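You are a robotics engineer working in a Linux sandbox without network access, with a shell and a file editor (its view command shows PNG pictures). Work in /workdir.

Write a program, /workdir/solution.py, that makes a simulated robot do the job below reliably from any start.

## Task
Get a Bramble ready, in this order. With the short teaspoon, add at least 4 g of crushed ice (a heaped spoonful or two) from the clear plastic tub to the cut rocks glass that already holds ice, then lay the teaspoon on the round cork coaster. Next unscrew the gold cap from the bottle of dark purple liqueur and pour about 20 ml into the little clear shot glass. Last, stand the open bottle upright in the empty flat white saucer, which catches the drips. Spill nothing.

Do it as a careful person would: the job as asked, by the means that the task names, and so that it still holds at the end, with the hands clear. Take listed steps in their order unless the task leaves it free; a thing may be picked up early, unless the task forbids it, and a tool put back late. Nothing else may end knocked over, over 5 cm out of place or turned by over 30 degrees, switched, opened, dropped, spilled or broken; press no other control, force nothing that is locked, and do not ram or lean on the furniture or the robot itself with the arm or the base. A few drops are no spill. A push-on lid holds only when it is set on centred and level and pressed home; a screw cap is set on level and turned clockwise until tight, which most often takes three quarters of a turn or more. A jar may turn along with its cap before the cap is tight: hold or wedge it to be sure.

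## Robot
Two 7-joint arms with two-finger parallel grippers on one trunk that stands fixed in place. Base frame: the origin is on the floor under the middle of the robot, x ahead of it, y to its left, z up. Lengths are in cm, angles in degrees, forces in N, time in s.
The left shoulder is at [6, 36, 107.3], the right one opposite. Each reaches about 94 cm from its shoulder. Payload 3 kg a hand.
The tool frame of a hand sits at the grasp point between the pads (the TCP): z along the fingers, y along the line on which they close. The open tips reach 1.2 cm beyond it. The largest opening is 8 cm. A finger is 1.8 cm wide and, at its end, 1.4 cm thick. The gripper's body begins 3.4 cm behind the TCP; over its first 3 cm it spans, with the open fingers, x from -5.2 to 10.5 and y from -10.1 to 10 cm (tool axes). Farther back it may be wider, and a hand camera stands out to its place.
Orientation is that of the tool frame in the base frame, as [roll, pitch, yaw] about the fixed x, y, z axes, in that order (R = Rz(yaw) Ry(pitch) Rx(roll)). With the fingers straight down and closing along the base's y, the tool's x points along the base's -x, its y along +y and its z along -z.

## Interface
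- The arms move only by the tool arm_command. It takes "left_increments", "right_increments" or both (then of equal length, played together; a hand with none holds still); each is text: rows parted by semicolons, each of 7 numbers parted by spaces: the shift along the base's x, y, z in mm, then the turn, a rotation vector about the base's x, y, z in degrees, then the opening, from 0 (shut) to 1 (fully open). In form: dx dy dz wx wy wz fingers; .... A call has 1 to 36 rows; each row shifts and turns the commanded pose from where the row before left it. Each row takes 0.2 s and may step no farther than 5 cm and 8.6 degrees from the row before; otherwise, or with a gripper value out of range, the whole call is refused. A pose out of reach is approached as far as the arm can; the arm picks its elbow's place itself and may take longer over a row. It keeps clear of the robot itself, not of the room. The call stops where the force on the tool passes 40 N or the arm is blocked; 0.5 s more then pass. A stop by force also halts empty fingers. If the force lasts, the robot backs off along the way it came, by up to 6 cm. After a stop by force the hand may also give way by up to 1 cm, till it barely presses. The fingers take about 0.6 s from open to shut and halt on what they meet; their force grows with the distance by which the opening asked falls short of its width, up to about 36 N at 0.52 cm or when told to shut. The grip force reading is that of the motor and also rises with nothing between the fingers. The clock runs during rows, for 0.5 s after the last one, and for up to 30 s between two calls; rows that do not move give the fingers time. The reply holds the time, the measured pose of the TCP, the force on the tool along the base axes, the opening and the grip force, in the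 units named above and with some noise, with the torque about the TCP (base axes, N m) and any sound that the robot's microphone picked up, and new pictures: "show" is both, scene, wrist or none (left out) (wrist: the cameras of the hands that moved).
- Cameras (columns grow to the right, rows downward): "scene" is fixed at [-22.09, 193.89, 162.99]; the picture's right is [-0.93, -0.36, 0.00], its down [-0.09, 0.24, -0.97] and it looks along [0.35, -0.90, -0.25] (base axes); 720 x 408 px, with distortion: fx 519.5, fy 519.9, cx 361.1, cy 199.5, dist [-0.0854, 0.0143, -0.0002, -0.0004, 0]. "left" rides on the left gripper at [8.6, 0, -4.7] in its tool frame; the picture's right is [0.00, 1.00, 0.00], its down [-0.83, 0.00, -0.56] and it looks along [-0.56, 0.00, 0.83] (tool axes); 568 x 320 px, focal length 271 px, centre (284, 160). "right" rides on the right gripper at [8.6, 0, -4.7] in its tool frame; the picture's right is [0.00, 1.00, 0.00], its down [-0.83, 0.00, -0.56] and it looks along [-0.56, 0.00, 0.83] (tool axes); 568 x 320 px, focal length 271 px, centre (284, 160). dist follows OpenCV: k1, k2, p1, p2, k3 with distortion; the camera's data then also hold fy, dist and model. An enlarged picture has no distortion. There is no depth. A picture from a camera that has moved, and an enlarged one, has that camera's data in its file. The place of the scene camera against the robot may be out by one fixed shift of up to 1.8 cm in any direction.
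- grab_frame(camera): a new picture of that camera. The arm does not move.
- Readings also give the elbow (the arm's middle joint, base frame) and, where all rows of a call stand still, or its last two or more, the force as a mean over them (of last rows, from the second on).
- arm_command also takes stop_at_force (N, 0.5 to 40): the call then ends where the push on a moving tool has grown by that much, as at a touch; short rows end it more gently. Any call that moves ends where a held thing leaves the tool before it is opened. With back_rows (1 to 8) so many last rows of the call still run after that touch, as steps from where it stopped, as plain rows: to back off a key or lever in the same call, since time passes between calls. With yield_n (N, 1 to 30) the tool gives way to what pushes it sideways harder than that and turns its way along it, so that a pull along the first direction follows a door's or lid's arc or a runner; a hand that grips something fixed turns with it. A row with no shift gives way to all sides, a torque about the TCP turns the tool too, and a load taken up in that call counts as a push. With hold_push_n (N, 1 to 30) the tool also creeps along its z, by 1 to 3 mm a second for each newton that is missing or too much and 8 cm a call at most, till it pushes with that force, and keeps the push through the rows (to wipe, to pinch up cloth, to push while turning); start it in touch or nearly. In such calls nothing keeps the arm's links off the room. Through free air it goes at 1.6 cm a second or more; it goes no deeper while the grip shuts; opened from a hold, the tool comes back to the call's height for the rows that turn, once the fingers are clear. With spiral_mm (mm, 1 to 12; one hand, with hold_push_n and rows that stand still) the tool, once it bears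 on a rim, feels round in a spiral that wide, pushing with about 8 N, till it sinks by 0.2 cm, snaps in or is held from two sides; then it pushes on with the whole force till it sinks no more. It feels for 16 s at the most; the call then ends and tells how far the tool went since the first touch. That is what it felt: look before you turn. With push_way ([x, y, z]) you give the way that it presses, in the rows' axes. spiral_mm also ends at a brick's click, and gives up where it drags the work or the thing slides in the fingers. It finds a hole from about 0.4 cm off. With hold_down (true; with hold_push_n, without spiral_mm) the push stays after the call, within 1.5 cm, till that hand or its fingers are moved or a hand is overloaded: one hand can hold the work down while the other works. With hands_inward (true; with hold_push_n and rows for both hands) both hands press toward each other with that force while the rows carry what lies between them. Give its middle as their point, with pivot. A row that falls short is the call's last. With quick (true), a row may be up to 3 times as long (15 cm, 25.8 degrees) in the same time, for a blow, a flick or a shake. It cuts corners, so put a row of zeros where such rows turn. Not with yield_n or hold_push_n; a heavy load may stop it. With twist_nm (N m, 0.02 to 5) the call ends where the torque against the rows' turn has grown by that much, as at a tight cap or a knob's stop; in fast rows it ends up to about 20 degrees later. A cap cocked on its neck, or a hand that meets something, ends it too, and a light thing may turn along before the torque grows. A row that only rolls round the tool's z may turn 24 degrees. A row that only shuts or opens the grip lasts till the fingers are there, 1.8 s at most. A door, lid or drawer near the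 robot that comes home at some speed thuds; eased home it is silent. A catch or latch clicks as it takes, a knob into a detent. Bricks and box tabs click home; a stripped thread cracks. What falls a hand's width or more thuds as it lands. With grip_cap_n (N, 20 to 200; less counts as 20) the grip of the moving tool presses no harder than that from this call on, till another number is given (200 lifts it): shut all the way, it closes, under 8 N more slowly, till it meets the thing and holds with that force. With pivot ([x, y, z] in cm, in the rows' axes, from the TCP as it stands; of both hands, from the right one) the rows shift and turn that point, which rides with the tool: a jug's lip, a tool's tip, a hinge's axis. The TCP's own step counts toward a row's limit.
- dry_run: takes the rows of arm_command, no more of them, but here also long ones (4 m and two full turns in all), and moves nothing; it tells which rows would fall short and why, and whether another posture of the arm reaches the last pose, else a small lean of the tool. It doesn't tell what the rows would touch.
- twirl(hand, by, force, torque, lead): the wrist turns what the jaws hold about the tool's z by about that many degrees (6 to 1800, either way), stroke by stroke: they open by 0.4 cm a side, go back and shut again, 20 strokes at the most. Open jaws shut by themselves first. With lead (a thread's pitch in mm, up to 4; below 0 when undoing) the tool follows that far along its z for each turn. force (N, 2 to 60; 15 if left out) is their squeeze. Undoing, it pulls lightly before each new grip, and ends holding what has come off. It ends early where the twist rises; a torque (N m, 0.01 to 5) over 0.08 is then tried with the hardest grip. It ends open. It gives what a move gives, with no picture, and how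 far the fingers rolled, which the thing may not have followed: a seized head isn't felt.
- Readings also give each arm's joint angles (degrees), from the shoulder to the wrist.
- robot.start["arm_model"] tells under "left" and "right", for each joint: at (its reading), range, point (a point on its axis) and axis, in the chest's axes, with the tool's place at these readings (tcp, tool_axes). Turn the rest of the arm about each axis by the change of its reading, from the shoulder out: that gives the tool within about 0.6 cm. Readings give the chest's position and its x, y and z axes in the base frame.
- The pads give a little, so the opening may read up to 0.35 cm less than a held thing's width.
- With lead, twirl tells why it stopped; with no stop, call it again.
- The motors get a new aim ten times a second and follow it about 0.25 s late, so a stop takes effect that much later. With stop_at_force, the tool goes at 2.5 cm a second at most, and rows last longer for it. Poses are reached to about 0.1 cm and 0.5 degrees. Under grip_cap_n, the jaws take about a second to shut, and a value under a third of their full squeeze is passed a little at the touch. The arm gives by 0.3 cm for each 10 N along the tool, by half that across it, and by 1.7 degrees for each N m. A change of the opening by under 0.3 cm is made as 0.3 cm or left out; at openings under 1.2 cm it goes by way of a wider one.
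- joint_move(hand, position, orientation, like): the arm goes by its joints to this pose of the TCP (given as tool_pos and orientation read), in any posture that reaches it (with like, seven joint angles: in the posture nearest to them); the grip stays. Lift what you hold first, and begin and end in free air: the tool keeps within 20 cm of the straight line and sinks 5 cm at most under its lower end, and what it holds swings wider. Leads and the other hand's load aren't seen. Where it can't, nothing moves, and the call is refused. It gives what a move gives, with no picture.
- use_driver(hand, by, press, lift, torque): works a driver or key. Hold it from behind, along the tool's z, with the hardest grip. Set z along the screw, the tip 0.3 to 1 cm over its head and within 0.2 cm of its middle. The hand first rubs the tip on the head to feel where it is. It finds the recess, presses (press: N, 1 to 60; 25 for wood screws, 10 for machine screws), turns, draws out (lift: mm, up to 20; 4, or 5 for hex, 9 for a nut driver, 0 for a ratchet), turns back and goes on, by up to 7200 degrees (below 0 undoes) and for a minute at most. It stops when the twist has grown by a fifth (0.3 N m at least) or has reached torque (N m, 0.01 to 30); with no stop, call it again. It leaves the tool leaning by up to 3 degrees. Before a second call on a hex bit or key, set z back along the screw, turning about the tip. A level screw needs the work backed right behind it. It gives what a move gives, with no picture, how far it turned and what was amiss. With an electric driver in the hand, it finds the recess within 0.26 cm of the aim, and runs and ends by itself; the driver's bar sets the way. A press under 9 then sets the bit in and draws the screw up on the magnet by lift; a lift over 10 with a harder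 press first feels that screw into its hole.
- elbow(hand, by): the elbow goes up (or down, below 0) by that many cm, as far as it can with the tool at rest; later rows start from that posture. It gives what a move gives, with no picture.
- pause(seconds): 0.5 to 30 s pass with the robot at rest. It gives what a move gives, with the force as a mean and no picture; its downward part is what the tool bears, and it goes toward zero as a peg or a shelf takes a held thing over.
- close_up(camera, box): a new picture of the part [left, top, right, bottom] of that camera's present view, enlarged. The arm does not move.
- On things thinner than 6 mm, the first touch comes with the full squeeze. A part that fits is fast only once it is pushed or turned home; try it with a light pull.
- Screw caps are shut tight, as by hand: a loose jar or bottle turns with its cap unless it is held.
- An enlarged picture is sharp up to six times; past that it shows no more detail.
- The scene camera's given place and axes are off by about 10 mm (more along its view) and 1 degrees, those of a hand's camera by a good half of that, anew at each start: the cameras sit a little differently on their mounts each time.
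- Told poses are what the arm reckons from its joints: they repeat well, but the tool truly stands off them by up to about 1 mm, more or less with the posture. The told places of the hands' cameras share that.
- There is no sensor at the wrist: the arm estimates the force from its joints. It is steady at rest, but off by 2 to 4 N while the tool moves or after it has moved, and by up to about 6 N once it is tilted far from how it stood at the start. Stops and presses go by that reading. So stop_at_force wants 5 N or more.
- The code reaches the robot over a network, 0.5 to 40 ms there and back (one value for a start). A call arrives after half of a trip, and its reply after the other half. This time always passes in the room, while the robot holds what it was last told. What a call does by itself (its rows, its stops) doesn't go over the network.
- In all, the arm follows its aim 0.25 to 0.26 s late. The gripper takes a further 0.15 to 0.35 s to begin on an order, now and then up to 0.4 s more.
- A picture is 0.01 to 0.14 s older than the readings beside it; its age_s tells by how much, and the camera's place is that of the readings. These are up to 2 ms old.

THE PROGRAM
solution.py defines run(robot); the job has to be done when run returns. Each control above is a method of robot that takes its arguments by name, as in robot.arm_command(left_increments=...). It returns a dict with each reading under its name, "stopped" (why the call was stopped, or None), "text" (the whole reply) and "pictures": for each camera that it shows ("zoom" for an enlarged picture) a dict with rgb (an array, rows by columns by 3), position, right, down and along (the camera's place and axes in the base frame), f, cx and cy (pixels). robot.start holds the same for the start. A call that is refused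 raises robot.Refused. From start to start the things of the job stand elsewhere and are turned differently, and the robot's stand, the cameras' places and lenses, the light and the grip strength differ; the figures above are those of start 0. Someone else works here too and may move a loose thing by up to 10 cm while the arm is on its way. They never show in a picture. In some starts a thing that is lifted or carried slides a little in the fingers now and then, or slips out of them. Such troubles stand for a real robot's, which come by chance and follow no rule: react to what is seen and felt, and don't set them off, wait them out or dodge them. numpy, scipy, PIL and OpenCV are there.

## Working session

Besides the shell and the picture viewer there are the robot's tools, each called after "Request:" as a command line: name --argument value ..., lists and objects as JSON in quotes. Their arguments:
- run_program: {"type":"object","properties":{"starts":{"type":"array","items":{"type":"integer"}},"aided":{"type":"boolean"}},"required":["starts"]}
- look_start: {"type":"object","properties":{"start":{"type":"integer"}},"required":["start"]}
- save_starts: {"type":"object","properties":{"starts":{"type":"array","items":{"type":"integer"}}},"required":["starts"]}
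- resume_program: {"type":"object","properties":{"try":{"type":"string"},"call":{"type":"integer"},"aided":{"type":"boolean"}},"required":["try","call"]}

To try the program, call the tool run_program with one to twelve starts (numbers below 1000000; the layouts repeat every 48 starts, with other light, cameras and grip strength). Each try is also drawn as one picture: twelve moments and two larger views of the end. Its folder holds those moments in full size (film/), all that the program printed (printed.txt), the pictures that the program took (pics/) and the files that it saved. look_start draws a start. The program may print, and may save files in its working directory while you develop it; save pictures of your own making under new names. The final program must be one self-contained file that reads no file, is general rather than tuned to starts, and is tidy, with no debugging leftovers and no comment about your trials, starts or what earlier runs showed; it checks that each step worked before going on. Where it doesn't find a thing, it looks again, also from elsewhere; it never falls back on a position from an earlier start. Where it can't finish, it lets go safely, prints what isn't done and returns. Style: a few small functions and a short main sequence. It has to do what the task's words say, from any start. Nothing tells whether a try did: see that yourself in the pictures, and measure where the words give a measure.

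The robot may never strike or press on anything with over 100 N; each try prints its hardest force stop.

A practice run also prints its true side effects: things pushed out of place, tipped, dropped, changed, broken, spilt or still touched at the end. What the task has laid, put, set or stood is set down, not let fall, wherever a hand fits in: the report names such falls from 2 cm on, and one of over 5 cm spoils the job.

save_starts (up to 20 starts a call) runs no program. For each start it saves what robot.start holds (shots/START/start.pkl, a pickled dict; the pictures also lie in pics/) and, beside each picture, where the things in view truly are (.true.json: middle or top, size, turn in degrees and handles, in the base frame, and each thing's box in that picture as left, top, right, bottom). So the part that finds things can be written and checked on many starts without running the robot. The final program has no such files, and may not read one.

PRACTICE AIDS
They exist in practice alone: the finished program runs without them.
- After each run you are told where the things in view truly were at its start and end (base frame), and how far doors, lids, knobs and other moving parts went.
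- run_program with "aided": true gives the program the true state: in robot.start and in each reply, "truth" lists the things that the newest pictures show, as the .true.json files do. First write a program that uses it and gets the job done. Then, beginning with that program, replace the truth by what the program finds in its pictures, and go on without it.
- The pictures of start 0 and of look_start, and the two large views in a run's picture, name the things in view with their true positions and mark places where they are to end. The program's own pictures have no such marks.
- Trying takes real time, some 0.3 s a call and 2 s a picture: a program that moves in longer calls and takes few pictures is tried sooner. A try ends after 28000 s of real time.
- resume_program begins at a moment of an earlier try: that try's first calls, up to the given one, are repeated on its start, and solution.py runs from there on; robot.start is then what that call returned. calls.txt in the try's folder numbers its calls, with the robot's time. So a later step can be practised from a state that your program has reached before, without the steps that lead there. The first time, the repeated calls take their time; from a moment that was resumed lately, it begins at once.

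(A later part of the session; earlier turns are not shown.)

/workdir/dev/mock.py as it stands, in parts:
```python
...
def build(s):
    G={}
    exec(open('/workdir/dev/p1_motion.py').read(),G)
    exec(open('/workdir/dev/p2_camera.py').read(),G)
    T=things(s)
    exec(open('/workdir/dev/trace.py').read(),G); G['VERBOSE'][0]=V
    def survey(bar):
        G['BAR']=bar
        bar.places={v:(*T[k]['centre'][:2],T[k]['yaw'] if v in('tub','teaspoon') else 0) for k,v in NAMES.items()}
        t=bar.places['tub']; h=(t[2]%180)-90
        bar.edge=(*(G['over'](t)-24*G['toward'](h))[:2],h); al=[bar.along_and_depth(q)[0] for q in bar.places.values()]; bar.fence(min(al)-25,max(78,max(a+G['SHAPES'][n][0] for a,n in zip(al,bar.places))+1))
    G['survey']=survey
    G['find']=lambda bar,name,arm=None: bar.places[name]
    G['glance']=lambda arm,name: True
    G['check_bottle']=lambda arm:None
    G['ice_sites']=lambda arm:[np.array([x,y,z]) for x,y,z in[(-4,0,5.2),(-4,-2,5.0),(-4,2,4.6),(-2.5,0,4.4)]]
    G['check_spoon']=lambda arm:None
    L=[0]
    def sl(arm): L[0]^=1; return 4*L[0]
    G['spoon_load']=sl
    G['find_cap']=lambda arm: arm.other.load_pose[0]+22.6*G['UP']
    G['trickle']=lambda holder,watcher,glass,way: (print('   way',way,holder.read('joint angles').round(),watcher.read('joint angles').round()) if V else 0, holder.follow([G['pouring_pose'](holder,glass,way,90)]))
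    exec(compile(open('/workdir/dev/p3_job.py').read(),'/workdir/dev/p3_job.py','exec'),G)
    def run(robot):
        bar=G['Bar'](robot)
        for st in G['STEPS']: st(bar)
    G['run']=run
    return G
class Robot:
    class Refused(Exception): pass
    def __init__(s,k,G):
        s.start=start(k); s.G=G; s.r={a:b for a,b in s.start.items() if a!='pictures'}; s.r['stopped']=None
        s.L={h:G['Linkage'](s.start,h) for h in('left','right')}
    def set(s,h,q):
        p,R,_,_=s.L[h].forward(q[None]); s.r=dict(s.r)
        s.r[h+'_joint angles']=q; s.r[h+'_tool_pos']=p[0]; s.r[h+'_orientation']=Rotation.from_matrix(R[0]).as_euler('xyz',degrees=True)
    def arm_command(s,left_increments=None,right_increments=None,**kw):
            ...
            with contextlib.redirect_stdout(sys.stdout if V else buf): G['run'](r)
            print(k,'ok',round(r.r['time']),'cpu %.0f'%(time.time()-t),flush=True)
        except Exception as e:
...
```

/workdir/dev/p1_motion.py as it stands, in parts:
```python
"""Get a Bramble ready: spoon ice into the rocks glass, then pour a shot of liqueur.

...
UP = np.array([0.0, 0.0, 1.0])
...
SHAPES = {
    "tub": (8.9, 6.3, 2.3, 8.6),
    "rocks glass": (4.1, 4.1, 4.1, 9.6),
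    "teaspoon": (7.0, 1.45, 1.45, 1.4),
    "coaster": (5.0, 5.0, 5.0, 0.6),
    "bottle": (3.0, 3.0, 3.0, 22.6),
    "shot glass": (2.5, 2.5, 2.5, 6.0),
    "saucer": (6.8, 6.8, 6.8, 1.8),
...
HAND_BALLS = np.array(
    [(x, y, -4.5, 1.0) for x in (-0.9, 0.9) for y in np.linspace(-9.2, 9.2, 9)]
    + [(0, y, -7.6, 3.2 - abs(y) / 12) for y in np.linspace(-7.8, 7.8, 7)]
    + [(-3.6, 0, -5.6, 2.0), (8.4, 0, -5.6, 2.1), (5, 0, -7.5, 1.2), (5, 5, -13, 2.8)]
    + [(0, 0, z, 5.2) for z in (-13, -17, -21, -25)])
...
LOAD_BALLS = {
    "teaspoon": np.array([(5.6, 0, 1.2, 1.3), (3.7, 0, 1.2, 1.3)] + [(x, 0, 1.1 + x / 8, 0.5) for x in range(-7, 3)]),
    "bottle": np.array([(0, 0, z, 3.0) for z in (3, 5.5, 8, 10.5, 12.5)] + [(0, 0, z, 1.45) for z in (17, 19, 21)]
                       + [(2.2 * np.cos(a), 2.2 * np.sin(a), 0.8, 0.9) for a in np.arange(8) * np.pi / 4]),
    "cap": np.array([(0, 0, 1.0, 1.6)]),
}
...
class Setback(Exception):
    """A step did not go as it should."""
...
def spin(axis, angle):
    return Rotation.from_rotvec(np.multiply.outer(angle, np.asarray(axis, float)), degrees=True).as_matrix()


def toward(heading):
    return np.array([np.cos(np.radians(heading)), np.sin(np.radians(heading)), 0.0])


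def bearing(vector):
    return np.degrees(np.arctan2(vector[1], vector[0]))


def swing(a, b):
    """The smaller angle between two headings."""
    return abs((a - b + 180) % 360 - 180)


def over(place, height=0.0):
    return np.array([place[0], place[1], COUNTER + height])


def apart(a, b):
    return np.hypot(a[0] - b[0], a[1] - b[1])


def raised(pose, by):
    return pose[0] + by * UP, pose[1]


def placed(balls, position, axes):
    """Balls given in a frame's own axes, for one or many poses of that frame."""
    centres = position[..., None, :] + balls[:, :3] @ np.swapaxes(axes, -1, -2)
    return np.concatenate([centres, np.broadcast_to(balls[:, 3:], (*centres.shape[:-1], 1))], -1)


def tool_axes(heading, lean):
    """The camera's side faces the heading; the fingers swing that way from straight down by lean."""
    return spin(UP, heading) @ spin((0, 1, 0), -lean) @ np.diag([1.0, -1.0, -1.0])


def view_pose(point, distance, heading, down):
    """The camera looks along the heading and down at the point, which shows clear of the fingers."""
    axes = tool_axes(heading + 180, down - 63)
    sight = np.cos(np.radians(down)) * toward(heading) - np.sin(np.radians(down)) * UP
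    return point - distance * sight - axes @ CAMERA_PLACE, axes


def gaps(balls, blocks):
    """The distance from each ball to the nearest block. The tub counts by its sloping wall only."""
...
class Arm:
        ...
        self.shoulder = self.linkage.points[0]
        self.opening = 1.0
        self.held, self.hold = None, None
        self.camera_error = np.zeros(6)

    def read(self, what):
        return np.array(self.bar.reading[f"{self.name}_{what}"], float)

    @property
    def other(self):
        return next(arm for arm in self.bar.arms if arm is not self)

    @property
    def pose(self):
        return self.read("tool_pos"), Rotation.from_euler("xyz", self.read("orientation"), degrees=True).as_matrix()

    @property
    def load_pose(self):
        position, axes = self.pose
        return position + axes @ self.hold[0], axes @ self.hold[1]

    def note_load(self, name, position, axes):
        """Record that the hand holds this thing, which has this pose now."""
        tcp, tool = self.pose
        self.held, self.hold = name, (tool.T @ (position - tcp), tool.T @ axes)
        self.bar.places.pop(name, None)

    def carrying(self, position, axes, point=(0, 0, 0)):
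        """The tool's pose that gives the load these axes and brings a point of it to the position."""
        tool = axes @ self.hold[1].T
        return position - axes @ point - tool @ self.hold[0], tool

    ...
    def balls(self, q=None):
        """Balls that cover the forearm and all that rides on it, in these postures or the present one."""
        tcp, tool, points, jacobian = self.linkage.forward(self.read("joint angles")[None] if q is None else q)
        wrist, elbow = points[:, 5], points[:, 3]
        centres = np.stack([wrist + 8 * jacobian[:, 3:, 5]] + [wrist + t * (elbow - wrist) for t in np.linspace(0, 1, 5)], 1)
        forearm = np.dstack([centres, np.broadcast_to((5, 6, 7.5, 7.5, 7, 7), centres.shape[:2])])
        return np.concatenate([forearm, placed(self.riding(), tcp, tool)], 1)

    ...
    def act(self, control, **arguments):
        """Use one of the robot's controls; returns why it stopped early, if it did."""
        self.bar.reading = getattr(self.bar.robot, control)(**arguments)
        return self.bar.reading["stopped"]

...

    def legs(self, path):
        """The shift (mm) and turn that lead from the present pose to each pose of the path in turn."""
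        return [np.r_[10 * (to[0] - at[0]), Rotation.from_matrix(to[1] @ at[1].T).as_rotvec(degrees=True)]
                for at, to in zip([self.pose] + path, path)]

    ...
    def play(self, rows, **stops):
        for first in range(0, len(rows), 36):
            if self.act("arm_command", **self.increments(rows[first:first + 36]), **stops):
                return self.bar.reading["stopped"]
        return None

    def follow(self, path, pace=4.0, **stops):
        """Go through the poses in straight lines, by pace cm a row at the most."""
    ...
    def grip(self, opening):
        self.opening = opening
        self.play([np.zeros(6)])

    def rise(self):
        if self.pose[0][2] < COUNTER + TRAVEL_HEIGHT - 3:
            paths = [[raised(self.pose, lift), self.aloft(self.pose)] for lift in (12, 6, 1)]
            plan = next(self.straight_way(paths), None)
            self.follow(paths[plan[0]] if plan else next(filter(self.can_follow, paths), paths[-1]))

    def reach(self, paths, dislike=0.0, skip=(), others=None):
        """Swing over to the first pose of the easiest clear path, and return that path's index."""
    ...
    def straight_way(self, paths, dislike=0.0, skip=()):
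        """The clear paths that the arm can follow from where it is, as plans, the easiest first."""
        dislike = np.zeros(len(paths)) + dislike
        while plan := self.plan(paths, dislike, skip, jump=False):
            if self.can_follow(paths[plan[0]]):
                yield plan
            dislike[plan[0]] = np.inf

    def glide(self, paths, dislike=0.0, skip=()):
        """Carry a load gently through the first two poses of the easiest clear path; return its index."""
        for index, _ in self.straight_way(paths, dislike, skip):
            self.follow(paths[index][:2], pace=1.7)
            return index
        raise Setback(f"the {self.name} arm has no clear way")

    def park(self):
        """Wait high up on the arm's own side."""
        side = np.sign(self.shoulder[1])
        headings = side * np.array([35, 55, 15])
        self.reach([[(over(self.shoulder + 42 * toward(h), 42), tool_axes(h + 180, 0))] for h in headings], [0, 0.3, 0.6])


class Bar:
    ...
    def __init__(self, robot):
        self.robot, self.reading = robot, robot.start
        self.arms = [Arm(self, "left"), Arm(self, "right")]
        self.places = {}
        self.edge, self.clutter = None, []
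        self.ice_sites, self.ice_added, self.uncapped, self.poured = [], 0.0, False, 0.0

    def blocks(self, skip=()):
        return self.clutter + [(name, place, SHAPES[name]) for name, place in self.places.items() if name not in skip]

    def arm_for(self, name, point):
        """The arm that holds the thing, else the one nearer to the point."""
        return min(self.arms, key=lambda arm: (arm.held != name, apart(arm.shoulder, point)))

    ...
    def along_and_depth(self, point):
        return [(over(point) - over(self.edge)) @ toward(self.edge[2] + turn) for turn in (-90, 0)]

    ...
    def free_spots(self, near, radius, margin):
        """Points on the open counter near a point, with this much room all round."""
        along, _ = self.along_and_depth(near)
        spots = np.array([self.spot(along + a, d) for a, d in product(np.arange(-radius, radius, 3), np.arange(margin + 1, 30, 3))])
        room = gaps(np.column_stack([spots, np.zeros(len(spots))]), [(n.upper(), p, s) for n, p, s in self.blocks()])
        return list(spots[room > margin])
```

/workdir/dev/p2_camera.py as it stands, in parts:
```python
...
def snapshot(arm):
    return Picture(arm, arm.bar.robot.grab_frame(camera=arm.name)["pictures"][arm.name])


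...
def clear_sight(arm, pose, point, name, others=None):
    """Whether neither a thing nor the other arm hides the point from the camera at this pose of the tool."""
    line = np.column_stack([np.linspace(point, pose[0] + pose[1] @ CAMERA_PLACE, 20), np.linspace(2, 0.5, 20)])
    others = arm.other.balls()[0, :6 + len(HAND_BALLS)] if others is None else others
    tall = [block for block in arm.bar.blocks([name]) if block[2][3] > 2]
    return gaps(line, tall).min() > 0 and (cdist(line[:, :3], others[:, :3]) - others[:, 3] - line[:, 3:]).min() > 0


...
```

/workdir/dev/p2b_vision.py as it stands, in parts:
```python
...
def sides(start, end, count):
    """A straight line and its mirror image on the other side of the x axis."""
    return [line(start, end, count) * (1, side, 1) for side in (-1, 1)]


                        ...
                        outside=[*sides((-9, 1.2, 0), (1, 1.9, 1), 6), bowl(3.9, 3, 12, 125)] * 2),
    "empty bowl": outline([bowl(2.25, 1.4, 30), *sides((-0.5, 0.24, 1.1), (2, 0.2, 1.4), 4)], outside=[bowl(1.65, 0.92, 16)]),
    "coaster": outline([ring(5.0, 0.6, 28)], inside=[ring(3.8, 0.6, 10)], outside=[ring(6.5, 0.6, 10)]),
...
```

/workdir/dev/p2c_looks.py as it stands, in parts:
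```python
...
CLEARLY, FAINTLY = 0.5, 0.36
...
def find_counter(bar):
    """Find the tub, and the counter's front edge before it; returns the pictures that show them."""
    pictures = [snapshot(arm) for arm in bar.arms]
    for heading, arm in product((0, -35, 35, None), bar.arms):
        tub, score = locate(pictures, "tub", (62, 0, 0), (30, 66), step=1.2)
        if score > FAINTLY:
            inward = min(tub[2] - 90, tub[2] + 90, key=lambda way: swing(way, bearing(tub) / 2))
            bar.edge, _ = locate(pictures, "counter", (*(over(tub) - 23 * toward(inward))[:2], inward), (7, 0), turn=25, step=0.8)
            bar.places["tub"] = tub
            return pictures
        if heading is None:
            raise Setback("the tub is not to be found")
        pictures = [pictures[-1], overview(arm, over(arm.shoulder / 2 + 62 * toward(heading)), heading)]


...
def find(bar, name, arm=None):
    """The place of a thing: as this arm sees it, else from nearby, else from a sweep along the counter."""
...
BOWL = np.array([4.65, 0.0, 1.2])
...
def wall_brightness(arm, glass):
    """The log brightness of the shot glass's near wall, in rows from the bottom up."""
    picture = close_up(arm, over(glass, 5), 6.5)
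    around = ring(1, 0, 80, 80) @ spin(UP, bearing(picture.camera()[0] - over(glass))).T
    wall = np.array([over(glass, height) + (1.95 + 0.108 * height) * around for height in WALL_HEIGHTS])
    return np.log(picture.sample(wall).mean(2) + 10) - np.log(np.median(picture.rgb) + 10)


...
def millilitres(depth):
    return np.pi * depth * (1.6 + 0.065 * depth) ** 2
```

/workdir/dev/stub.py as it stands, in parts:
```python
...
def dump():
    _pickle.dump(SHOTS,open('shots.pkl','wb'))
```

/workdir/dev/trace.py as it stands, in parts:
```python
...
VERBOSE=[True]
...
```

```bash
cd /workdir && cat > dev/p3_job.py <<'EOF'


# ---------------------------------------------------------------- picking and placing

def approach(arm, name, paths_for, dislike=0.0, skip=(), looks=1, gently=False):
    """Follow the best path to a thing through its first poses and look from each, as it may be moved.

    Returns the path's index and the path, fitted to where the thing is now.
    """
    confirmed = False
    for _ in range(5):
        expected = arm.bar.places[name]
        index = (arm.glide if gently else arm.reach)(paths_for(expected), dislike, skip)
        path = paths_for(expected)[index]
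        for stage in range(looks):
            if stage:
                arm.follow([path[stage]], pace=2.0)
            seen, place = sight(snapshot(arm), name), arm.bar.places[name]
            if not (seen or confirmed) or apart(place, expected) > 1.2 or swing(place[2], expected[2]) > 6:
                break
            path = paths_for(place)[index]
        else:
            return index, path
        if stage:
            arm.follow(path[stage - 1::-1], pace=2.0)
        confirmed = not seen and apart(find(arm.bar, name), expected) < 1.2
        if not seen and not arm.other.held:
            arm.other.park()
    raise Setback(f"the {name} does not stay in one place")


def close_on(arm, name, widths):
    arm.grip(0.0)
    if not widths[0] < arm.read("width") < widths[1]:
        arm.grip(min(1.0, widths[1] / 8 + 0.2))
        raise Setback(f"the fingers missed the {name}")


def set_down(arm, pose, opening):
    """Lower the load to this pose of the tool, feel for the touch, and let go."""
    arm.follow([raised(pose, 1.5)], pace=2.0)
    for force in (5, 8, 12):
        rows = int((arm.pose[0][2] - pose[0][2] + 0.7) / 0.12) + 1
        if not arm.play([(0, 0, -1.2, 0, 0, 0)] * rows, stop_at_force=force) or arm.pose[0][2] < pose[0][2] + 0.35:
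            break
    if arm.pose[0][2] > pose[0][2] + 1.0:
        raise Setback(f"something is in the way of the {arm.held}")
    arm.forget_load()
    arm.grip(opening)


def put_aside(arm, poses, dislike, opening):
    """Put the load down at the easiest of these poses of the tool."""
    set_down(arm, poses[arm.reach([[raised(pose, 12), pose] for pose in poses], dislike)], opening)
    arm.rise()


# ---------------------------------------------------------------- the ice

# Holds on the teaspoon: how far from its middle toward the bowl, the hand's turn and lean, and a cost.
WORKING_HOLDS = [(along, 0, lean, abs(along + 2.3) / 3 + abs(lean - 36) / 40) for along in (-2.3, -1.5, -3.2) for lean in (36, 25)]
SHIFTING_HOLDS = [(along, turn, lean, cost + abs(lean - 15) / 100) for along, cost in ((1.0, 3), (-2.3, 3), (-5, 3.3), (4.65, 3.6))
                  for turn in (0, 180) for lean in (-10, 0, 15, 30, 40)]
HANDLE_FLAT = 0.3

# A stroke through the ice: the bowl's advance, its height over the ice and its pitch.
STROKE = [(-3.5, 2.5, 40), (-1.5, -0.2, 40), (0, -1.0, 33), (0.6, -0.4, 25), (0.6, 2.0, 20)]


def spoon_grasp(place, hold):
    along, turn, lean, _ = hold
    return over(place, 1.4 + abs(lean) / 130) + along * toward(place[2]), tool_axes(place[2] + turn, lean)


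def bowl_at(arm, point, heading, pitch):
    return arm.carrying(point, spin(UP, heading) @ spin((0, 1, 0), pitch), BOWL)


def put_spoon_aside(arm):
    """Lay the teaspoon nearby, where there is room to take its handle for scooping."""
    bar, here, places = arm.bar, arm.load_place, []
    for spot, yaw in product(bar.free_spots(here, 30, 2.5), here[2] + np.arange(0, 360, 20)):
        place, ends = (*spot[:2], yaw), [spot + side * 7 * toward(yaw) for side in (-1, 1)]
        spoon = np.array([(*point, 1.5) for point in np.linspace(*ends, 7)])
        hand = placed(HAND_BALLS, *spoon_grasp(place, WORKING_HOLDS[0]))
        if (min(bar.along_and_depth(end)[1] for end in ends) > 2.5 and gaps(spoon, bar.blocks()).min() > 1.5
                and gaps(hand, bar.blocks()).min() > 2.2):
            places.append(place)
    put_aside(arm, [arm.carrying(over(place), spin(UP, place[2])) for place in places],
              [apart(place, here) / 30 + swing(place[2], here[2]) / 400 for place in places], 0.3 + arm.read("width") / 8)


def take_spoon(arm):
    """Take the teaspoon by its handle; where the hand has no room for that, first lay it elsewhere."""
    holds = WORKING_HOLDS + SHIFTING_HOLDS

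    def grasps(place):
        return [[raised(pose, 13), raised(pose, 5), pose] for pose in (spoon_grasp(place, hold) for hold in holds)]

    for _ in range(3):
        arm.grip(0.6)
        index, (*_, grasp) = approach(arm, "teaspoon", grasps, [hold[3] for hold in holds], skip=["teaspoon"], looks=2)
        place, by_bowl = arm.bar.places["teaspoon"], holds[index][0] > 3
        arm.grip(0.6 if by_bowl else 0.35)
        with suppress(Setback):
            arm.follow([grasp], pace=0.5, stop_at_force=10)
        close_on(arm, "teaspoon", (2.2, 3.2) if by_bowl else (0.1, 1.3))
        arm.note_load("teaspoon", over(place), spin(UP, place[2]))
        arm.follow([raised(grasp, 13)], pace=2.0)
        if index < len(WORKING_HOLDS):
            return
        put_spoon_aside(arm)
    raise Setback("there is no room to take the teaspoon's handle")


def check_spoon(arm):
    """See how the empty teaspoon sits in the fingers now."""
    if arm.read("width") < HANDLE_FLAT:
        raise Setback("the teaspoon has turned on edge")
    refit(arm, snapshot(arm), "empty bowl", 0, (1.6, 16))


def scoop(arm, sites):
    """Fill the spoon at the best of the sites: points on the ice, in the tub's own axes. Returns that site."""
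    options = list(product(sites, (0, 180), (0, -20, 20)))

    def strokes(tub):
        paths = []
        for site, way, slant in options:
            point, heading = over(tub) + spin(UP, tub[2]) @ site, tub[2] + way + slant
            lifted = over(point + 0.6 * toward(heading), 13)
            paths.append([bowl_at(arm, over(point - 3.5 * toward(heading), 18), heading, 10),
                          bowl_at(arm, over(point - 3.5 * toward(heading), 13), heading, 40)]
                         + [bowl_at(arm, point + s * toward(heading) + z * UP, heading, pitch) for s, z, pitch in STROKE]
                         + [bowl_at(arm, lifted - 2 * UP, heading, 20), bowl_at(arm, lifted, heading, 0)])
        return paths

    index, path = approach(arm, "tub", strokes, [-site[2] / 2 + abs(slant) / 100 for site, _, slant in options], looks=2)
    arm.follow(path[2:3], pace=2.0)
    with suppress(Setback):
        arm.follow(path[3:-2], pace=0.5, stop_at_force=15)
    arm.follow(path[-2:], pace=1.0)
    return options[index][0]


def tip_into_glass(arm):
    """Empty the spoon into the rocks glass; returns how many spoonfuls went in."""
    turns = list(product(range(-240, 241, 30), range(-60, 61, 20)))
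    position, axes = arm.load_pose

    def tips(glass):
        halfway, heading = over((position + axes @ BOWL + over(glass)) / 2, 13.5), bearing(axes[:, 0])
        return [[bowl_at(arm, halfway, heading + before / 2, 0)]
                + [bowl_at(arm, over(glass, height), heading + before + during * pitch / 78, pitch)
                   for height, pitch in ((13.5, 0), (12.7, 40), (12.7, 78))] for before, during in turns]

    _, path = approach(arm, "rocks glass", tips, np.abs(turns).sum(1) / 900, gently=True)
    load = spoonfuls(arm)
    arm.follow(path[1:], pace=1.5)
    arm.act("pause", seconds=0.7)
    arm.follow(path[2:0:-1])
    return max(0.0, load - spoonfuls(arm))


def add_ice(bar):
    arm = bar.arm_for("teaspoon", bar.places["tub"])
    if not arm.held:
        arm.other.park()
        bar.ice_sites = ice_sites(arm)
        take_spoon(arm)
    for _ in range(4):
        check_spoon(arm)
        taken = scoop(arm, bar.ice_sites)
        bar.ice_sites = [site - UP * (apart(site, taken) < 2.5) for site in bar.ice_sites]
        bar.spoonfuls += tip_into_glass(arm)
        if bar.spoonfuls > 1.5:
            return
    raise Setback("the spoon brings up too little ice")


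def lay_spoon(bar):
    arm = bar.arm_for("teaspoon", bar.places["tub"])
    if not arm.held:
        take_spoon(arm)
    check_spoon(arm)

    def landings(coaster):
        poses = [arm.carrying(over(coaster, 0.5) - 0.6 * toward(h), spin(UP, h)) for h in range(0, 360, 20)]
        return [[raised(pose, 13), raised(pose, 4), pose] for pose in poses]

    _, (above, _, landing) = approach(arm, "coaster", landings, skip=["coaster"], looks=2)
    set_down(arm, landing, 0.35)
    arm.follow([above])
    if apart(find(bar, "teaspoon", arm), find(bar, "coaster", arm)) > 2.5:
        raise Setback("the teaspoon is not on the coaster")
    arm.park()


# ---------------------------------------------------------------- the liqueur

MEASURE = 20.0
LIP = np.array([0.0, 0.0, 22.3])
CARRY_HEIGHT = 11.5


def take_bottle(bar):
    """Take the bottle round its body from the side, unless it is held already; returns the arm that holds it."""
    arm = bar.arm_for("bottle", np.add(bar.places.get("bottle", 0), bar.places["saucer"]) / 2)
    options = list(product(range(0, 360, 15), (9.3, 10.5)))

    def grasps(place):
        return [[(over(place, height + up) - back * toward(heading), tool_axes(heading, 88))
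                 for back, up in ((9.3, 9), (5.3, 6), (2.8, 5), (0.3, 0))] for heading, height in options]

    if not arm.held:
        arm.other.park()
        arm.grip(1.0)
        index, path = approach(arm, "bottle", grasps, [(height - 9.3) / 4 for _, height in options], skip=["bottle"], looks=3)
        arm.follow(path[-1:], pace=0.7, stop_at_force=12)
        close_on(arm, "bottle", (5.4, 6.3))
        arm.note_load("bottle", over(bar.places["bottle"]), spin(UP, options[index][0]))
    return arm


def upright(arm, point, heading):
    return arm.carrying(point, spin(UP, heading))


def carry_bottle(arm, spots, dislike, skip=()):
    """Carry the bottle upright to above the easiest of these spots; returns the tool's pose down there."""
    here, paths, costs = arm.load_place, [], []
    for (spot, cost), height, turn, early in product(zip(spots, dislike), (3.5, 7.5, CARRY_HEIGHT), range(-160, 161, 20), (0, 0.6)):
        paths.append([upright(arm, over(here, height), here[2] + early * turn),
                      upright(arm, over(spot, height), here[2] + turn), upright(arm, over(spot, 0.5), here[2] + turn)])
        costs.append(cost + height / 30 + abs(turn) / 400 + early / 3)
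    return raised(paths[arm.glide(paths, costs, skip)][2], -0.5)


def carry_bottle_aside(arm, near):
    spots = sorted(arm.bar.free_spots(near, 40, 5), key=lambda spot: apart(spot, near))[:30:3]
    return carry_bottle(arm, spots, np.linspace(0, 0.6, len(spots)))


def release_bottle(arm, landing):
    set_down(arm, landing, 1.0)
    position, axes = arm.pose
    arm.follow([(position - back * toward(bearing(axes[:, 2])) + up * UP, axes) for back, up in ((2.5, 2), (6, 4), (9, 9))], pace=1.5)


def reach_for_cap(helper):
    """Bring the open fingers round the cap, after a look at it from two sides."""
    holder = helper.other
    options = list(product(range(0, 360, 30), (-70, 70)))

    def descents(cap):
        return [[(cap + up * UP, tool_axes(heading + share * turn, 0)) for up, share in ((10, 1), (10, 0), (1.5, 0))] for heading, turn in options]

    expected = holder.load_pose[0] + 20.6 * holder.load_pose[1][:, 2]
    helper.grip(0.7)
    index = helper.reach(descents(expected), others=holder.balls()[0, :-len(LOAD_BALLS["bottle"])])
    first = snapshot(helper)
    helper.follow(descents(expected)[index][1:2])
    cap, score = shifted([first, snapshot(helper)], "cap", expected, np.eye(3), (1.6, 1.6, 2), 0.2)
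    if score < CLEARLY:
        raise Setback("the cap is not to be seen")
    holder.note_load("bottle", holder.load_pose[0] + cap - expected, holder.load_pose[1])
    helper.follow(descents(cap)[index][1:2])
    helper.follow(descents(cap)[index][2:], pace=0.5, stop_at_force=10)


def uncap(bar):
    """One hand holds the bottle just clear of the counter, and the other unscrews the cap."""
    holder = take_bottle(bar)
    helper, here = holder.other, holder.load_place
    spots = sorted((spot for spot in bar.free_spots(here, 60, 5) if apart(spot, helper.shoulder) < 64), key=lambda spot: apart(spot, here))[:30:3]
    between = over((holder.shoulder + helper.shoulder) / 2 + (45, 0, 0))
    holder.follow([raised(carry_bottle(holder, [*spots, between], [*np.linspace(0, 0.6, len(spots)), 3]), 0.6)], pace=1.5)
    reach_for_cap(helper)
    for _ in range(3):
        helper.act("twirl", hand=helper.name, by=-720, force=30, torque=1.5, lead=-3)
        if 2.5 < helper.read("width") < 3.25:
            helper.opening = 0.0
            helper.follow([raised(helper.pose, 4)], pace=0.6, stop_at_force=12)
            helper.note_load("cap", helper.pose[0] - 1.5 * UP, spin(UP, bearing(helper.pose[1][:, 0])))
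            return
    raise Setback("the cap does not come off")


def put_cap_aside(arm):
    spots = [spot for spot in arm.bar.free_spots(arm.pose[0], 45, 4) if apart(spot, arm.bar.places["shot glass"]) > 12]
    options = list(product(spots, ((180, 0), (120, 0), (240, 0), (0, 20))))
    put_aside(arm, [(over(spot, 1.5 + lean / 40), tool_axes(bearing(spot - arm.shoulder) + turn, lean)) for spot, (turn, lean) in options],
              [(apart(spot, arm.shoulder) + apart(spot, arm.pose[0]) + lean) / 40 for spot, (_, lean) in options], 0.6)


def put_cap_away(bar):
    for arm in bar.arms:
        if arm.held == "cap":
            try:
                put_cap_aside(arm)
            except Setback:
                arm.park()
                if arm.other.held:
                    carry_bottle_aside(arm.other, bar.places["saucer"])
                raise
            arm.park()


def pouring_pose(arm, glass, way, tilt, lift=0.0):
    """The tool's pose for a way to pour: the neck's heading, the hand's turn from it, and spare height."""
    heading, turn, spare = way
    sine, cosine = np.sin(np.radians(tilt)), np.cos(np.radians(tilt))
    lip = over(glass, max(8.4, 2.4 + 22.3 * cosine + 3 * sine) + spare + lift) - toward(heading) * (0.3 + max(0, 60 - tilt) / 5)
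    return arm.carrying(lip, spin(toward(heading + 90), tilt) @ spin(UP, heading + turn), LIP)


def plan_pour(holder, glass):
    """A way to pour for which the other hand's camera can see the glass: the way, its path and that view."""
    watcher, centre, here = holder.other, over(glass, 3.5), holder.load_place
    ways = list(product(range(0, 360, 15), range(-45, 46, 15), (0, 1.5)))
    paths = [[upright(holder, over(here, CARRY_HEIGHT), here[2])]
             + [pouring_pose(holder, glass, way, tilt, lift) for tilt, lift in ((0, 9), (30, 5), (60, 1), (75, 0), (95, 0))]
             for way in ways]
    across = bearing(watcher.shoulder - holder.shoulder)
    dislike = np.array([abs(turn) / 100 + lift / 4 + swing(heading, across) / 250 for heading, turn, lift in ways])
    for plan in holder.straight_way(paths, dislike):
        heading, others = ways[plan[0]][0], holder.balls(plan[1][-3:]).reshape(-1, 4)
        views = [view for view in product((22, 30, 42), range(0, 360, 15), (15, 25, 35))
                 if swing(view[1], heading) > 50 and clear_sight(watcher, view_pose(centre, *view), centre, "shot glass", others[:6])]
        awkward = [abs(swing(way, heading) - 100) / 100 + distance / 60 + down / 60 for distance, way, down in views]
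        look = watcher.plan([[view_pose(centre, *view)] for view in views], awkward, others=others)
        if look:
            return ways[plan[0]], paths[plan[0]], view_pose(centre, *views[look[0]])
    raise Setback("there is no room to pour")


def trickle(holder, watcher, glass, way, tilt):
    """Tilt the bottle on little by little while the level rises, and tilt it back at the measure."""
    bar, settled = holder.bar, False
    brightness, depth = wall_brightness(watcher, glass), bar.depth_poured
    while tilt < 94:
        darkening, before = brightness - wall_brightness(watcher, glass), millilitres(bar.depth_poured)
        bar.depth_poured = depth + dark_depth(darkening)
        volume = millilitres(bar.depth_poured)
        if settled and volume > MEASURE - 2.5:
            return
        settled = volume + 0.7 * (volume - before) > MEASURE - 1
        step = -5 if settled else 0 if volume - before > 1.5 else 0.2 if (darkening > 0.35).mean() > 0.003 else 0.5
        if holder.play(holder.legs([pouring_pose(holder, glass, way, tilt + step)], pouring_pose(holder, glass, way, tilt))):
            raise Setback("the bottle has met something")
        if settled:
            holder.act("pause", seconds=1.0)
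        tilt += step
    raise Setback("the level in the shot glass does not rise")


def pour(bar):
    holder = take_bottle(bar)
    watcher, glass = holder.other, find(bar, "shot glass")
    watcher.park()
    way, path, view = plan_pour(holder, glass)
    holder.follow(path[:4] + [pouring_pose(holder, glass, way, 70)], pace=2.0)
    try:
        watcher.reach([[view]])
        picture = snapshot(watcher)
        if not sight(picture, "shot glass") or apart(bar.places["shot glass"], glass) > 2.2:
            raise Setback("the shot glass is not under the bottle")
        bar.places["shot glass"] = glass
        refit(holder, picture, "neck", 2, (2.5, 10))
        holder.follow([pouring_pose(holder, glass, way, 74)], pace=1.0)
        trickle(holder, watcher, glass, way, 74)
    finally:
        holder.follow([pouring_pose(holder, glass, way, 70)], pace=2.0)
        watcher.park()
        holder.follow(path[3:0:-1], pace=2.0)


def stand_bottle(bar):
    holder = take_bottle(bar)
    expected = bar.places["saucer"]
    position, axes = carry_bottle(holder, [expected], [0], skip=["saucer"])
    moved = over(find(bar, "saucer")) - over(expected)
    if np.linalg.norm(moved) > 1.5:
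        raise Setback("the saucer has been moved")
    release_bottle(holder, (position + moved + 0.6 * UP, axes))
    if apart(find(bar, "bottle", holder), find(bar, "saucer", holder.other)) > 2.5:
        raise Setback("the bottle is not in the saucer")
    for arm in bar.arms:
        arm.park()


# ---------------------------------------------------------------- the job

STEPS = {
    "looking the counter over": survey,
    "adding the ice": add_ice,
    "laying the teaspoon on the coaster": lay_spoon,
    "unscrewing the cap": uncap,
    "putting the cap down": put_cap_away,
    "pouring the liqueur": pour,
    "standing the bottle in the saucer": stand_bottle,
}


def recover(bar):
    """After a setback: clear the empty hands away, and look for whatever has slipped out of them."""
    for arm in bar.arms:
        name = arm.held
        if name and arm.read("width") < 0.07:
            arm.forget_load()
        elif name == "teaspoon" and arm.read("width") < HANDLE_FLAT:
            put_spoon_aside(arm)
        if not arm.held:
            arm.park()
            if name:
                find(bar, name)


def persist(bar, step):
    """Try a step a few times; returns whether it was done."""
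    for attempt in range(5):
        try:
            if attempt:
                recover(bar)
            step(bar)
            return True
        except Setback as setback:
            print(f"Setback: {setback}.")
    return False


def let_go(bar):
    """Put down whatever the hands hold, and clear them away."""
    for arm in sorted(bar.arms, key=lambda arm: arm.held == "bottle"):
        with suppress(Setback):
            if arm.held == "bottle":
                release_bottle(arm, carry_bottle_aside(arm, arm.load_place))
            elif arm.held:
                (put_cap_aside if arm.held == "cap" else put_spoon_aside)(arm)
            arm.park()


def run(robot):
    bar = Bar(robot)
    for done, step in enumerate(STEPS.values()):
        if not persist(bar, step):
            let_go(bar)
            print("Not done:", ", ".join(list(STEPS)[done:]) + ".")
            return
    print(f"Done: the ice is in, and {millilitres(bar.depth_poured):.0f} ml are poured.")
EOF
python3 - <<'EOF'
p='/workdir/dev/p1_motion.py'; s=open(p).read()
s=s.replace('''    def note_load(self, name, position, axes):''','''    @property
    def load_place(self):
        position, axes = self.load_pose
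        return position[0], position[1], bearing(axes[:, 0])

    def forget_load(self):
        """Record that the load has left the hand, and is on the counter below it."""
        self.bar.places[self.held], self.held = self.load_place, None

    def note_load(self, name, position, axes):''')
s=s.replace('''    def legs(self, path):
        """The shift (mm) and turn that lead from the present pose to each pose of the path in turn."""''','''    def legs(self, path, start=None):
        """The shift (mm) and turn that lead to each pose of the path in turn, from the start or the present pose."""''')
s=s.replace("zip([self.pose] + path, path)","zip([start or self.pose] + path, path)")
s=s.replace("self.ice_sites, self.ice_added, self.uncapped, self.poured = [], 0.0, False, 0.0","self.ice_sites, self.spoonfuls, self.depth_poured = [], 0.0, 0.0")
open(p,'w').write(s)
p='/workdir/dev/p2c_looks.py'; s=open(p).read()
s=s.replace("swing(way, bearing(tub) / 2)","swing(way, bearing(tub))")
open(p,'w').write(s)
EOF
cat > dev/spy.py <<'EOF'


import json as _json, pickle as _pickle
NAMES={'teaspoon':'teaspoon','ice tub':'tub','cut rocks glass':'rocks glass','spare coaster':'coaster','blackberry liqueur bottle':'bottle','shot glass':'shot glass','lemon slice dish':'saucer','lid':'cap'}
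TRUTH={}; SEEN=set(); SHOTS=[]; BAR=[]; LOG=open('log.txt','w'); CALLS=[0]
def log(*a): print(*a,file=LOG,flush=True)
def say(*a): print(*a); log(*a)
class Spy:
    def __init__(s,robot):
        s.robot=robot; s.start=robot.start; s.Refused=robot.Refused; s.last=robot.start; s.note(robot.start)
    def note(s,r):
        SEEN.clear()
        for t in r.get('truth',[]):
            n=NAMES.get(t['name'])
            if n:
                old=TRUTH.get(n); SEEN.add(n)
                if old and not old.get('held') and not any(a.held==n for a in BAR[0].arms) and apart(old['centre'],t['centre'])>.8 and n!='cap':
                    say('  ** MOVED',n,np.array(old['centre']),'->',np.array(t['centre']),'yaw',old['yaw'],t['yaw'],'tilt',t['tilt'],'t',old['t'],s.last.get('time'))
                TRUTH[n]=dict(t,t=s.last.get('time'))
        for a in BAR[0].arms if BAR else ():
            if a.held in TRUTH: TRUTH[a.held]['held']=True
    def __getattr__(s,name):
        def call(**k):
            r=getattr(s.robot,name)(**k); CALLS[0]+=1
            if 'time' in r: s.last=r
            s.note(r)
            if r.get('stopped'): (log if 'as much as was asked' in r['stopped'] or name=='twirl' else say)('  stop:',name,r['stopped'][:160],'t',r['time'],[f.name for f in _tb.extract_stack()][-6:-3])
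            for key in r:
                if 'sound' in key or 'heard' in key: say('  SOUND',r[key],r.get('time'))
            if name in('grab_frame','close_up'):
                pic=list(r['pictures'].values())[0]; a=[a for a in BAR[0].arms if a.name==k['camera']][0]
                who=[f.name for f in _tb.extract_stack()][-8:-2]
                SHOTS.append(dict(pic={**pic,'rgb':cv2.imencode('.png',pic['rgb'])[1]},kind=name,hand=a.name,pose=a.pose,q=a.read('joint angles'),width=float(a.read('width')),held=a.held,hold=a.hold,other=(a.other.pose,a.other.held,a.other.hold),tag=who[-2] if who[-1] in('snapshot','close_up') else who[-1],who=who,truth={n:dict(t) for n,t in TRUTH.items()},seen=set(SEEN),places=dict(BAR[0].places),edge=BAR[0].edge,time=s.last['time'],error=a.camera_error.copy(),call=CALLS[0]))
            return r
        return call
def true_place(n):
    t=TRUTH[n]; return (t['centre'][0],t['centre'][1],t['yaw'] if n in('tub','teaspoon') else 0)
def miss(n,p):
    if n not in TRUTH: return 0,0
    t=true_place(n); return apart(t,p),(swing(t[2],p[2]) if n=='teaspoon' else min(swing(t[2],p[2]),swing(t[2]+180,p[2])) if n=='tub' else 0)
_locate=locate; SC=[]
def locate(P,name,*a,**k):
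    r=_locate(P,name,*a,**k); SC.append(r[1]); return r
_sight=sight
def sight(picture,name,around=None):
    SC.clear(); r=_sight(picture,name,around); d,y=miss(name,BAR[0].places[name])
    (say if not r or d>.8 or y>6 else log)('  sight',name,picture.arm.name,r,'miss %.1f/%.0f'%(d,y),['%.2f'%s for s in SC],'shot',len(SHOTS)-1,'t',BAR[0].reading['time']); return r
_refit=refit
def refit(holder,picture,name,*a):
    def off():
        t=TRUTH[holder.held]; p,A=holder.load_pose; return A.T@(np.array(t['centre'])-p-A@[0,0,SHAPES[holder.held][3]/2]),t['tilt']-np.degrees(np.arccos(min(1,A[2,2])))
    if holder.held not in SEEN: r=_refit(holder,picture,name,*a); (log if r else say)('  refit',name,r); return r
    o=off(); r=_refit(holder,picture,name,*a); n=off()
    (say if not r or np.linalg.norm(n[0])>.7 or np.linalg.norm(o[0])>.9 else log)('  refit',name,r,'off %s %.0f -> %s %.0f'%(*o,*n),'w',holder.read('width'),'shot',len(SHOTS)-1); return r
_spoonfuls=spoonfuls; NOTES=[]
def spoonfuls(arm):
    r=_spoonfuls(arm); NOTES.append('%.2f'%r); return r
_dark=dark_depth
def dark_depth(d):
    r=_dark(d); w=(d>.35).mean(); A=[a for a in BAR[0].arms if a.held=='bottle'][0].load_pose[1]
    if w>.003: NOTES.append('%.1f:%.0f'%(np.degrees(np.arccos(A[2,2])),millilitres(r)))
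    return r
_sites=ice_sites
def ice_sites(arm):
    r=_sites(arm); NOTES.append('ice %.1f-%.1f'%(min(s[2] for s in r),max(s[2] for s in r))); log(np.array(r)[:,2]); return r
_shifted=shifted
def shifted(P,name,*a):
    r=_shifted(P,name,*a)
    if name=='cap' and 'cap' in TRUTH: NOTES.append('cap %s %.2f'%(r[0]+UP-TRUTH['cap']['centre'],r[1]))
    return r
_persist=persist
def persist(bar,step):
    t=bar.reading['time']; c=_time.process_time(); log('==',step.__name__,t,'call',CALLS[0]); r=_persist(bar,step)
    if step is survey: NOTES.append(' '.join('%s %.1f'%(n[:3],miss(n,p)[0]) for n,p in bar.places.items())+' board %.0f'%(bar.along_and_depth(bar.clutter[5][1])[0]-200 if len(bar.clutter)>5 else 0))
    (say if NOTES or not r else log)('=',step.__name__,'%.0f-%.0f'%(t,bar.reading['time']),'cpu %.0f'%(_time.process_time()-c),*NOTES); NOTES.clear(); return r
_Bar=Bar
def Bar(robot):
    BAR.append(_Bar(robot)); return BAR[0]
_run=run
def run(robot):
    VERBOSE[0]=False; t0=_time.time()
    try: _run(Spy(robot)); say('end %.0f real %.0f'%(BAR[0].reading['time'],_time.time()-t0))
    except Exception as e: print('FAILED',repr(e),[f'{f.name}:{f.lineno}' for f in _tb.extract_tb(e.__traceback__)])
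    _pickle.dump(SHOTS,open('shots.pkl','wb'))
EOF
cat > build_aided.sh <<'EOF'
cat dev/p1_motion.py dev/p2_camera.py dev/p2b_vision.py dev/p2c_looks.py dev/p3_job.py dev/trace.py dev/spy.py > solution.py
EOF
cat > build.sh <<'EOF'
cat dev/p1_motion.py dev/p2_camera.py dev/p2b_vision.py dev/p2c_looks.py dev/p3_job.py > solution.py
EOF
python3 - <<'EOF'
p='/workdir/dev/mock.py'; s=open(p).read()
a=s.index("    G['survey']=survey"); b=s.index("class Robot")
s=s[:a]+'''    exec(open('/workdir/dev/p2b_vision.py').read(),G); exec(open('/workdir/dev/p2c_looks.py').read(),G)
    G['survey']=survey
    G['find']=lambda bar,name,arm=None: bar.places[name]
    G['sight']=lambda *a: True
    G['snapshot']=G['refit']=lambda *a: None
    G['shifted']=lambda P,n,e,*a:(e,1)
    G['ice_sites']=lambda arm:[np.array([x,y,z]) for x,y,z in[(-4,0,5.2),(-4,-2,5.0),(-4,2,4.6),(-2.5,0,4.4)]]
    L=[0]
    def sl(arm): L[0]^=1; return L[0]
    G['spoonfuls']=sl
    exec(compile(open('/workdir/dev/p3_job.py').read(),'/workdir/dev/p3_job.py','exec'),G)
    G['trickle']=lambda holder,watcher,glass,way,t: (print('   way',way,holder.read('joint angles').round(),watcher.read('joint angles').round()) if V else 0, holder.follow([G['pouring_pose'](holder,glass,way,90)]))
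    return G
'''+s[b:]
s=s.replace("max(78,max(a+G['SHAPES'][n][0] for a,n in zip(al,bar.places))+1)","max(80,max(a+G['SHAPES'][n][0] for a,n in zip(al,bar.places))+3)")
s=s.replace("print(k,'ok',round(r.r['time']),'cpu %.0f'%(time.time()-t),flush=True)","print(k,'ok' if 'Not done' not in buf.getvalue() else 'FAIL',round(r.r['time']),'cpu %.0f'%(time.time()-t),[l for l in buf.getvalue().split('\\n') if l[:4] in('Setb','Not ')],flush=True)")
open(p,'w').write(s)
EOF
bash mockall.sh
```

```text
0 ok 210 cpu 7 []
1 ok 236 cpu 10 []
2 ok 206 cpu 8 []
3 ok 236 cpu 10 []
4 ok 239 cpu 13 []
5 ok 207 cpu 11 []
6 ok 237 cpu 15 []
7 ok 216 cpu 14 []
8 ok 238 cpu 16 ['Setback: the left arm has no clear way.']
9 ok 240 cpu 16 []
10 ok 241 cpu 12 []
11 ok 217 cpu 8 []
12 ok 242 cpu 11 []
13 ok 208 cpu 12 []
14 ok 207 cpu 10 []
15 ok 212 cpu 11 []
16 ok 238 cpu 10 []
17 ok 233 cpu 10 []
18 ok 211 cpu 7 []
19 ok 209 cpu 8 []
20 ok 210 cpu 11 []
21 ok 210 cpu 10 []
22 ok 211 cpu 10 []
23 ok 208 cpu 9 []
24 ok 208 cpu 11 []
25 ok 208 cpu 10 []
26 ok 234 cpu 12 []
27 ok 212 cpu 11 []
28 ok 208 cpu 10 []
29 ok 211 cpu 14 []
30 ok 213 cpu 8 []
31 ok 207 cpu 11 []
```

```bash
cd /workdir && python3 - <<'EOF'
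p='/workdir/dev/p3_job.py'; s=open(p).read()
old=s[s.index("    for _ in range(3):\n        helper.act(\"twirl\""):s.index("def put_cap_aside")]
new='''    with suppress(Setback):
        for _ in range(3):
            helper.act("twirl", hand=helper.name, by=-720, force=30, torque=1.5, lead=-3)
            if 2.5 < helper.read("width") < 3.25:
                helper.opening = 0.0
                helper.follow([raised(helper.pose, 4)], pace=0.6, stop_at_force=12)
                helper.note_load("cap", helper.pose[0] - 1.5 * UP, spin(UP, bearing(helper.pose[1][:, 0])))
                return
    helper.grip(0.7)
    raise Setback("the cap does not come off")


'''
s=s.replace(old,new); open(p,'w').write(s)
EOF
bash build_aided.sh; python3 -c "import solution" ; rm -f log.txt
```

```text
(no output)
```

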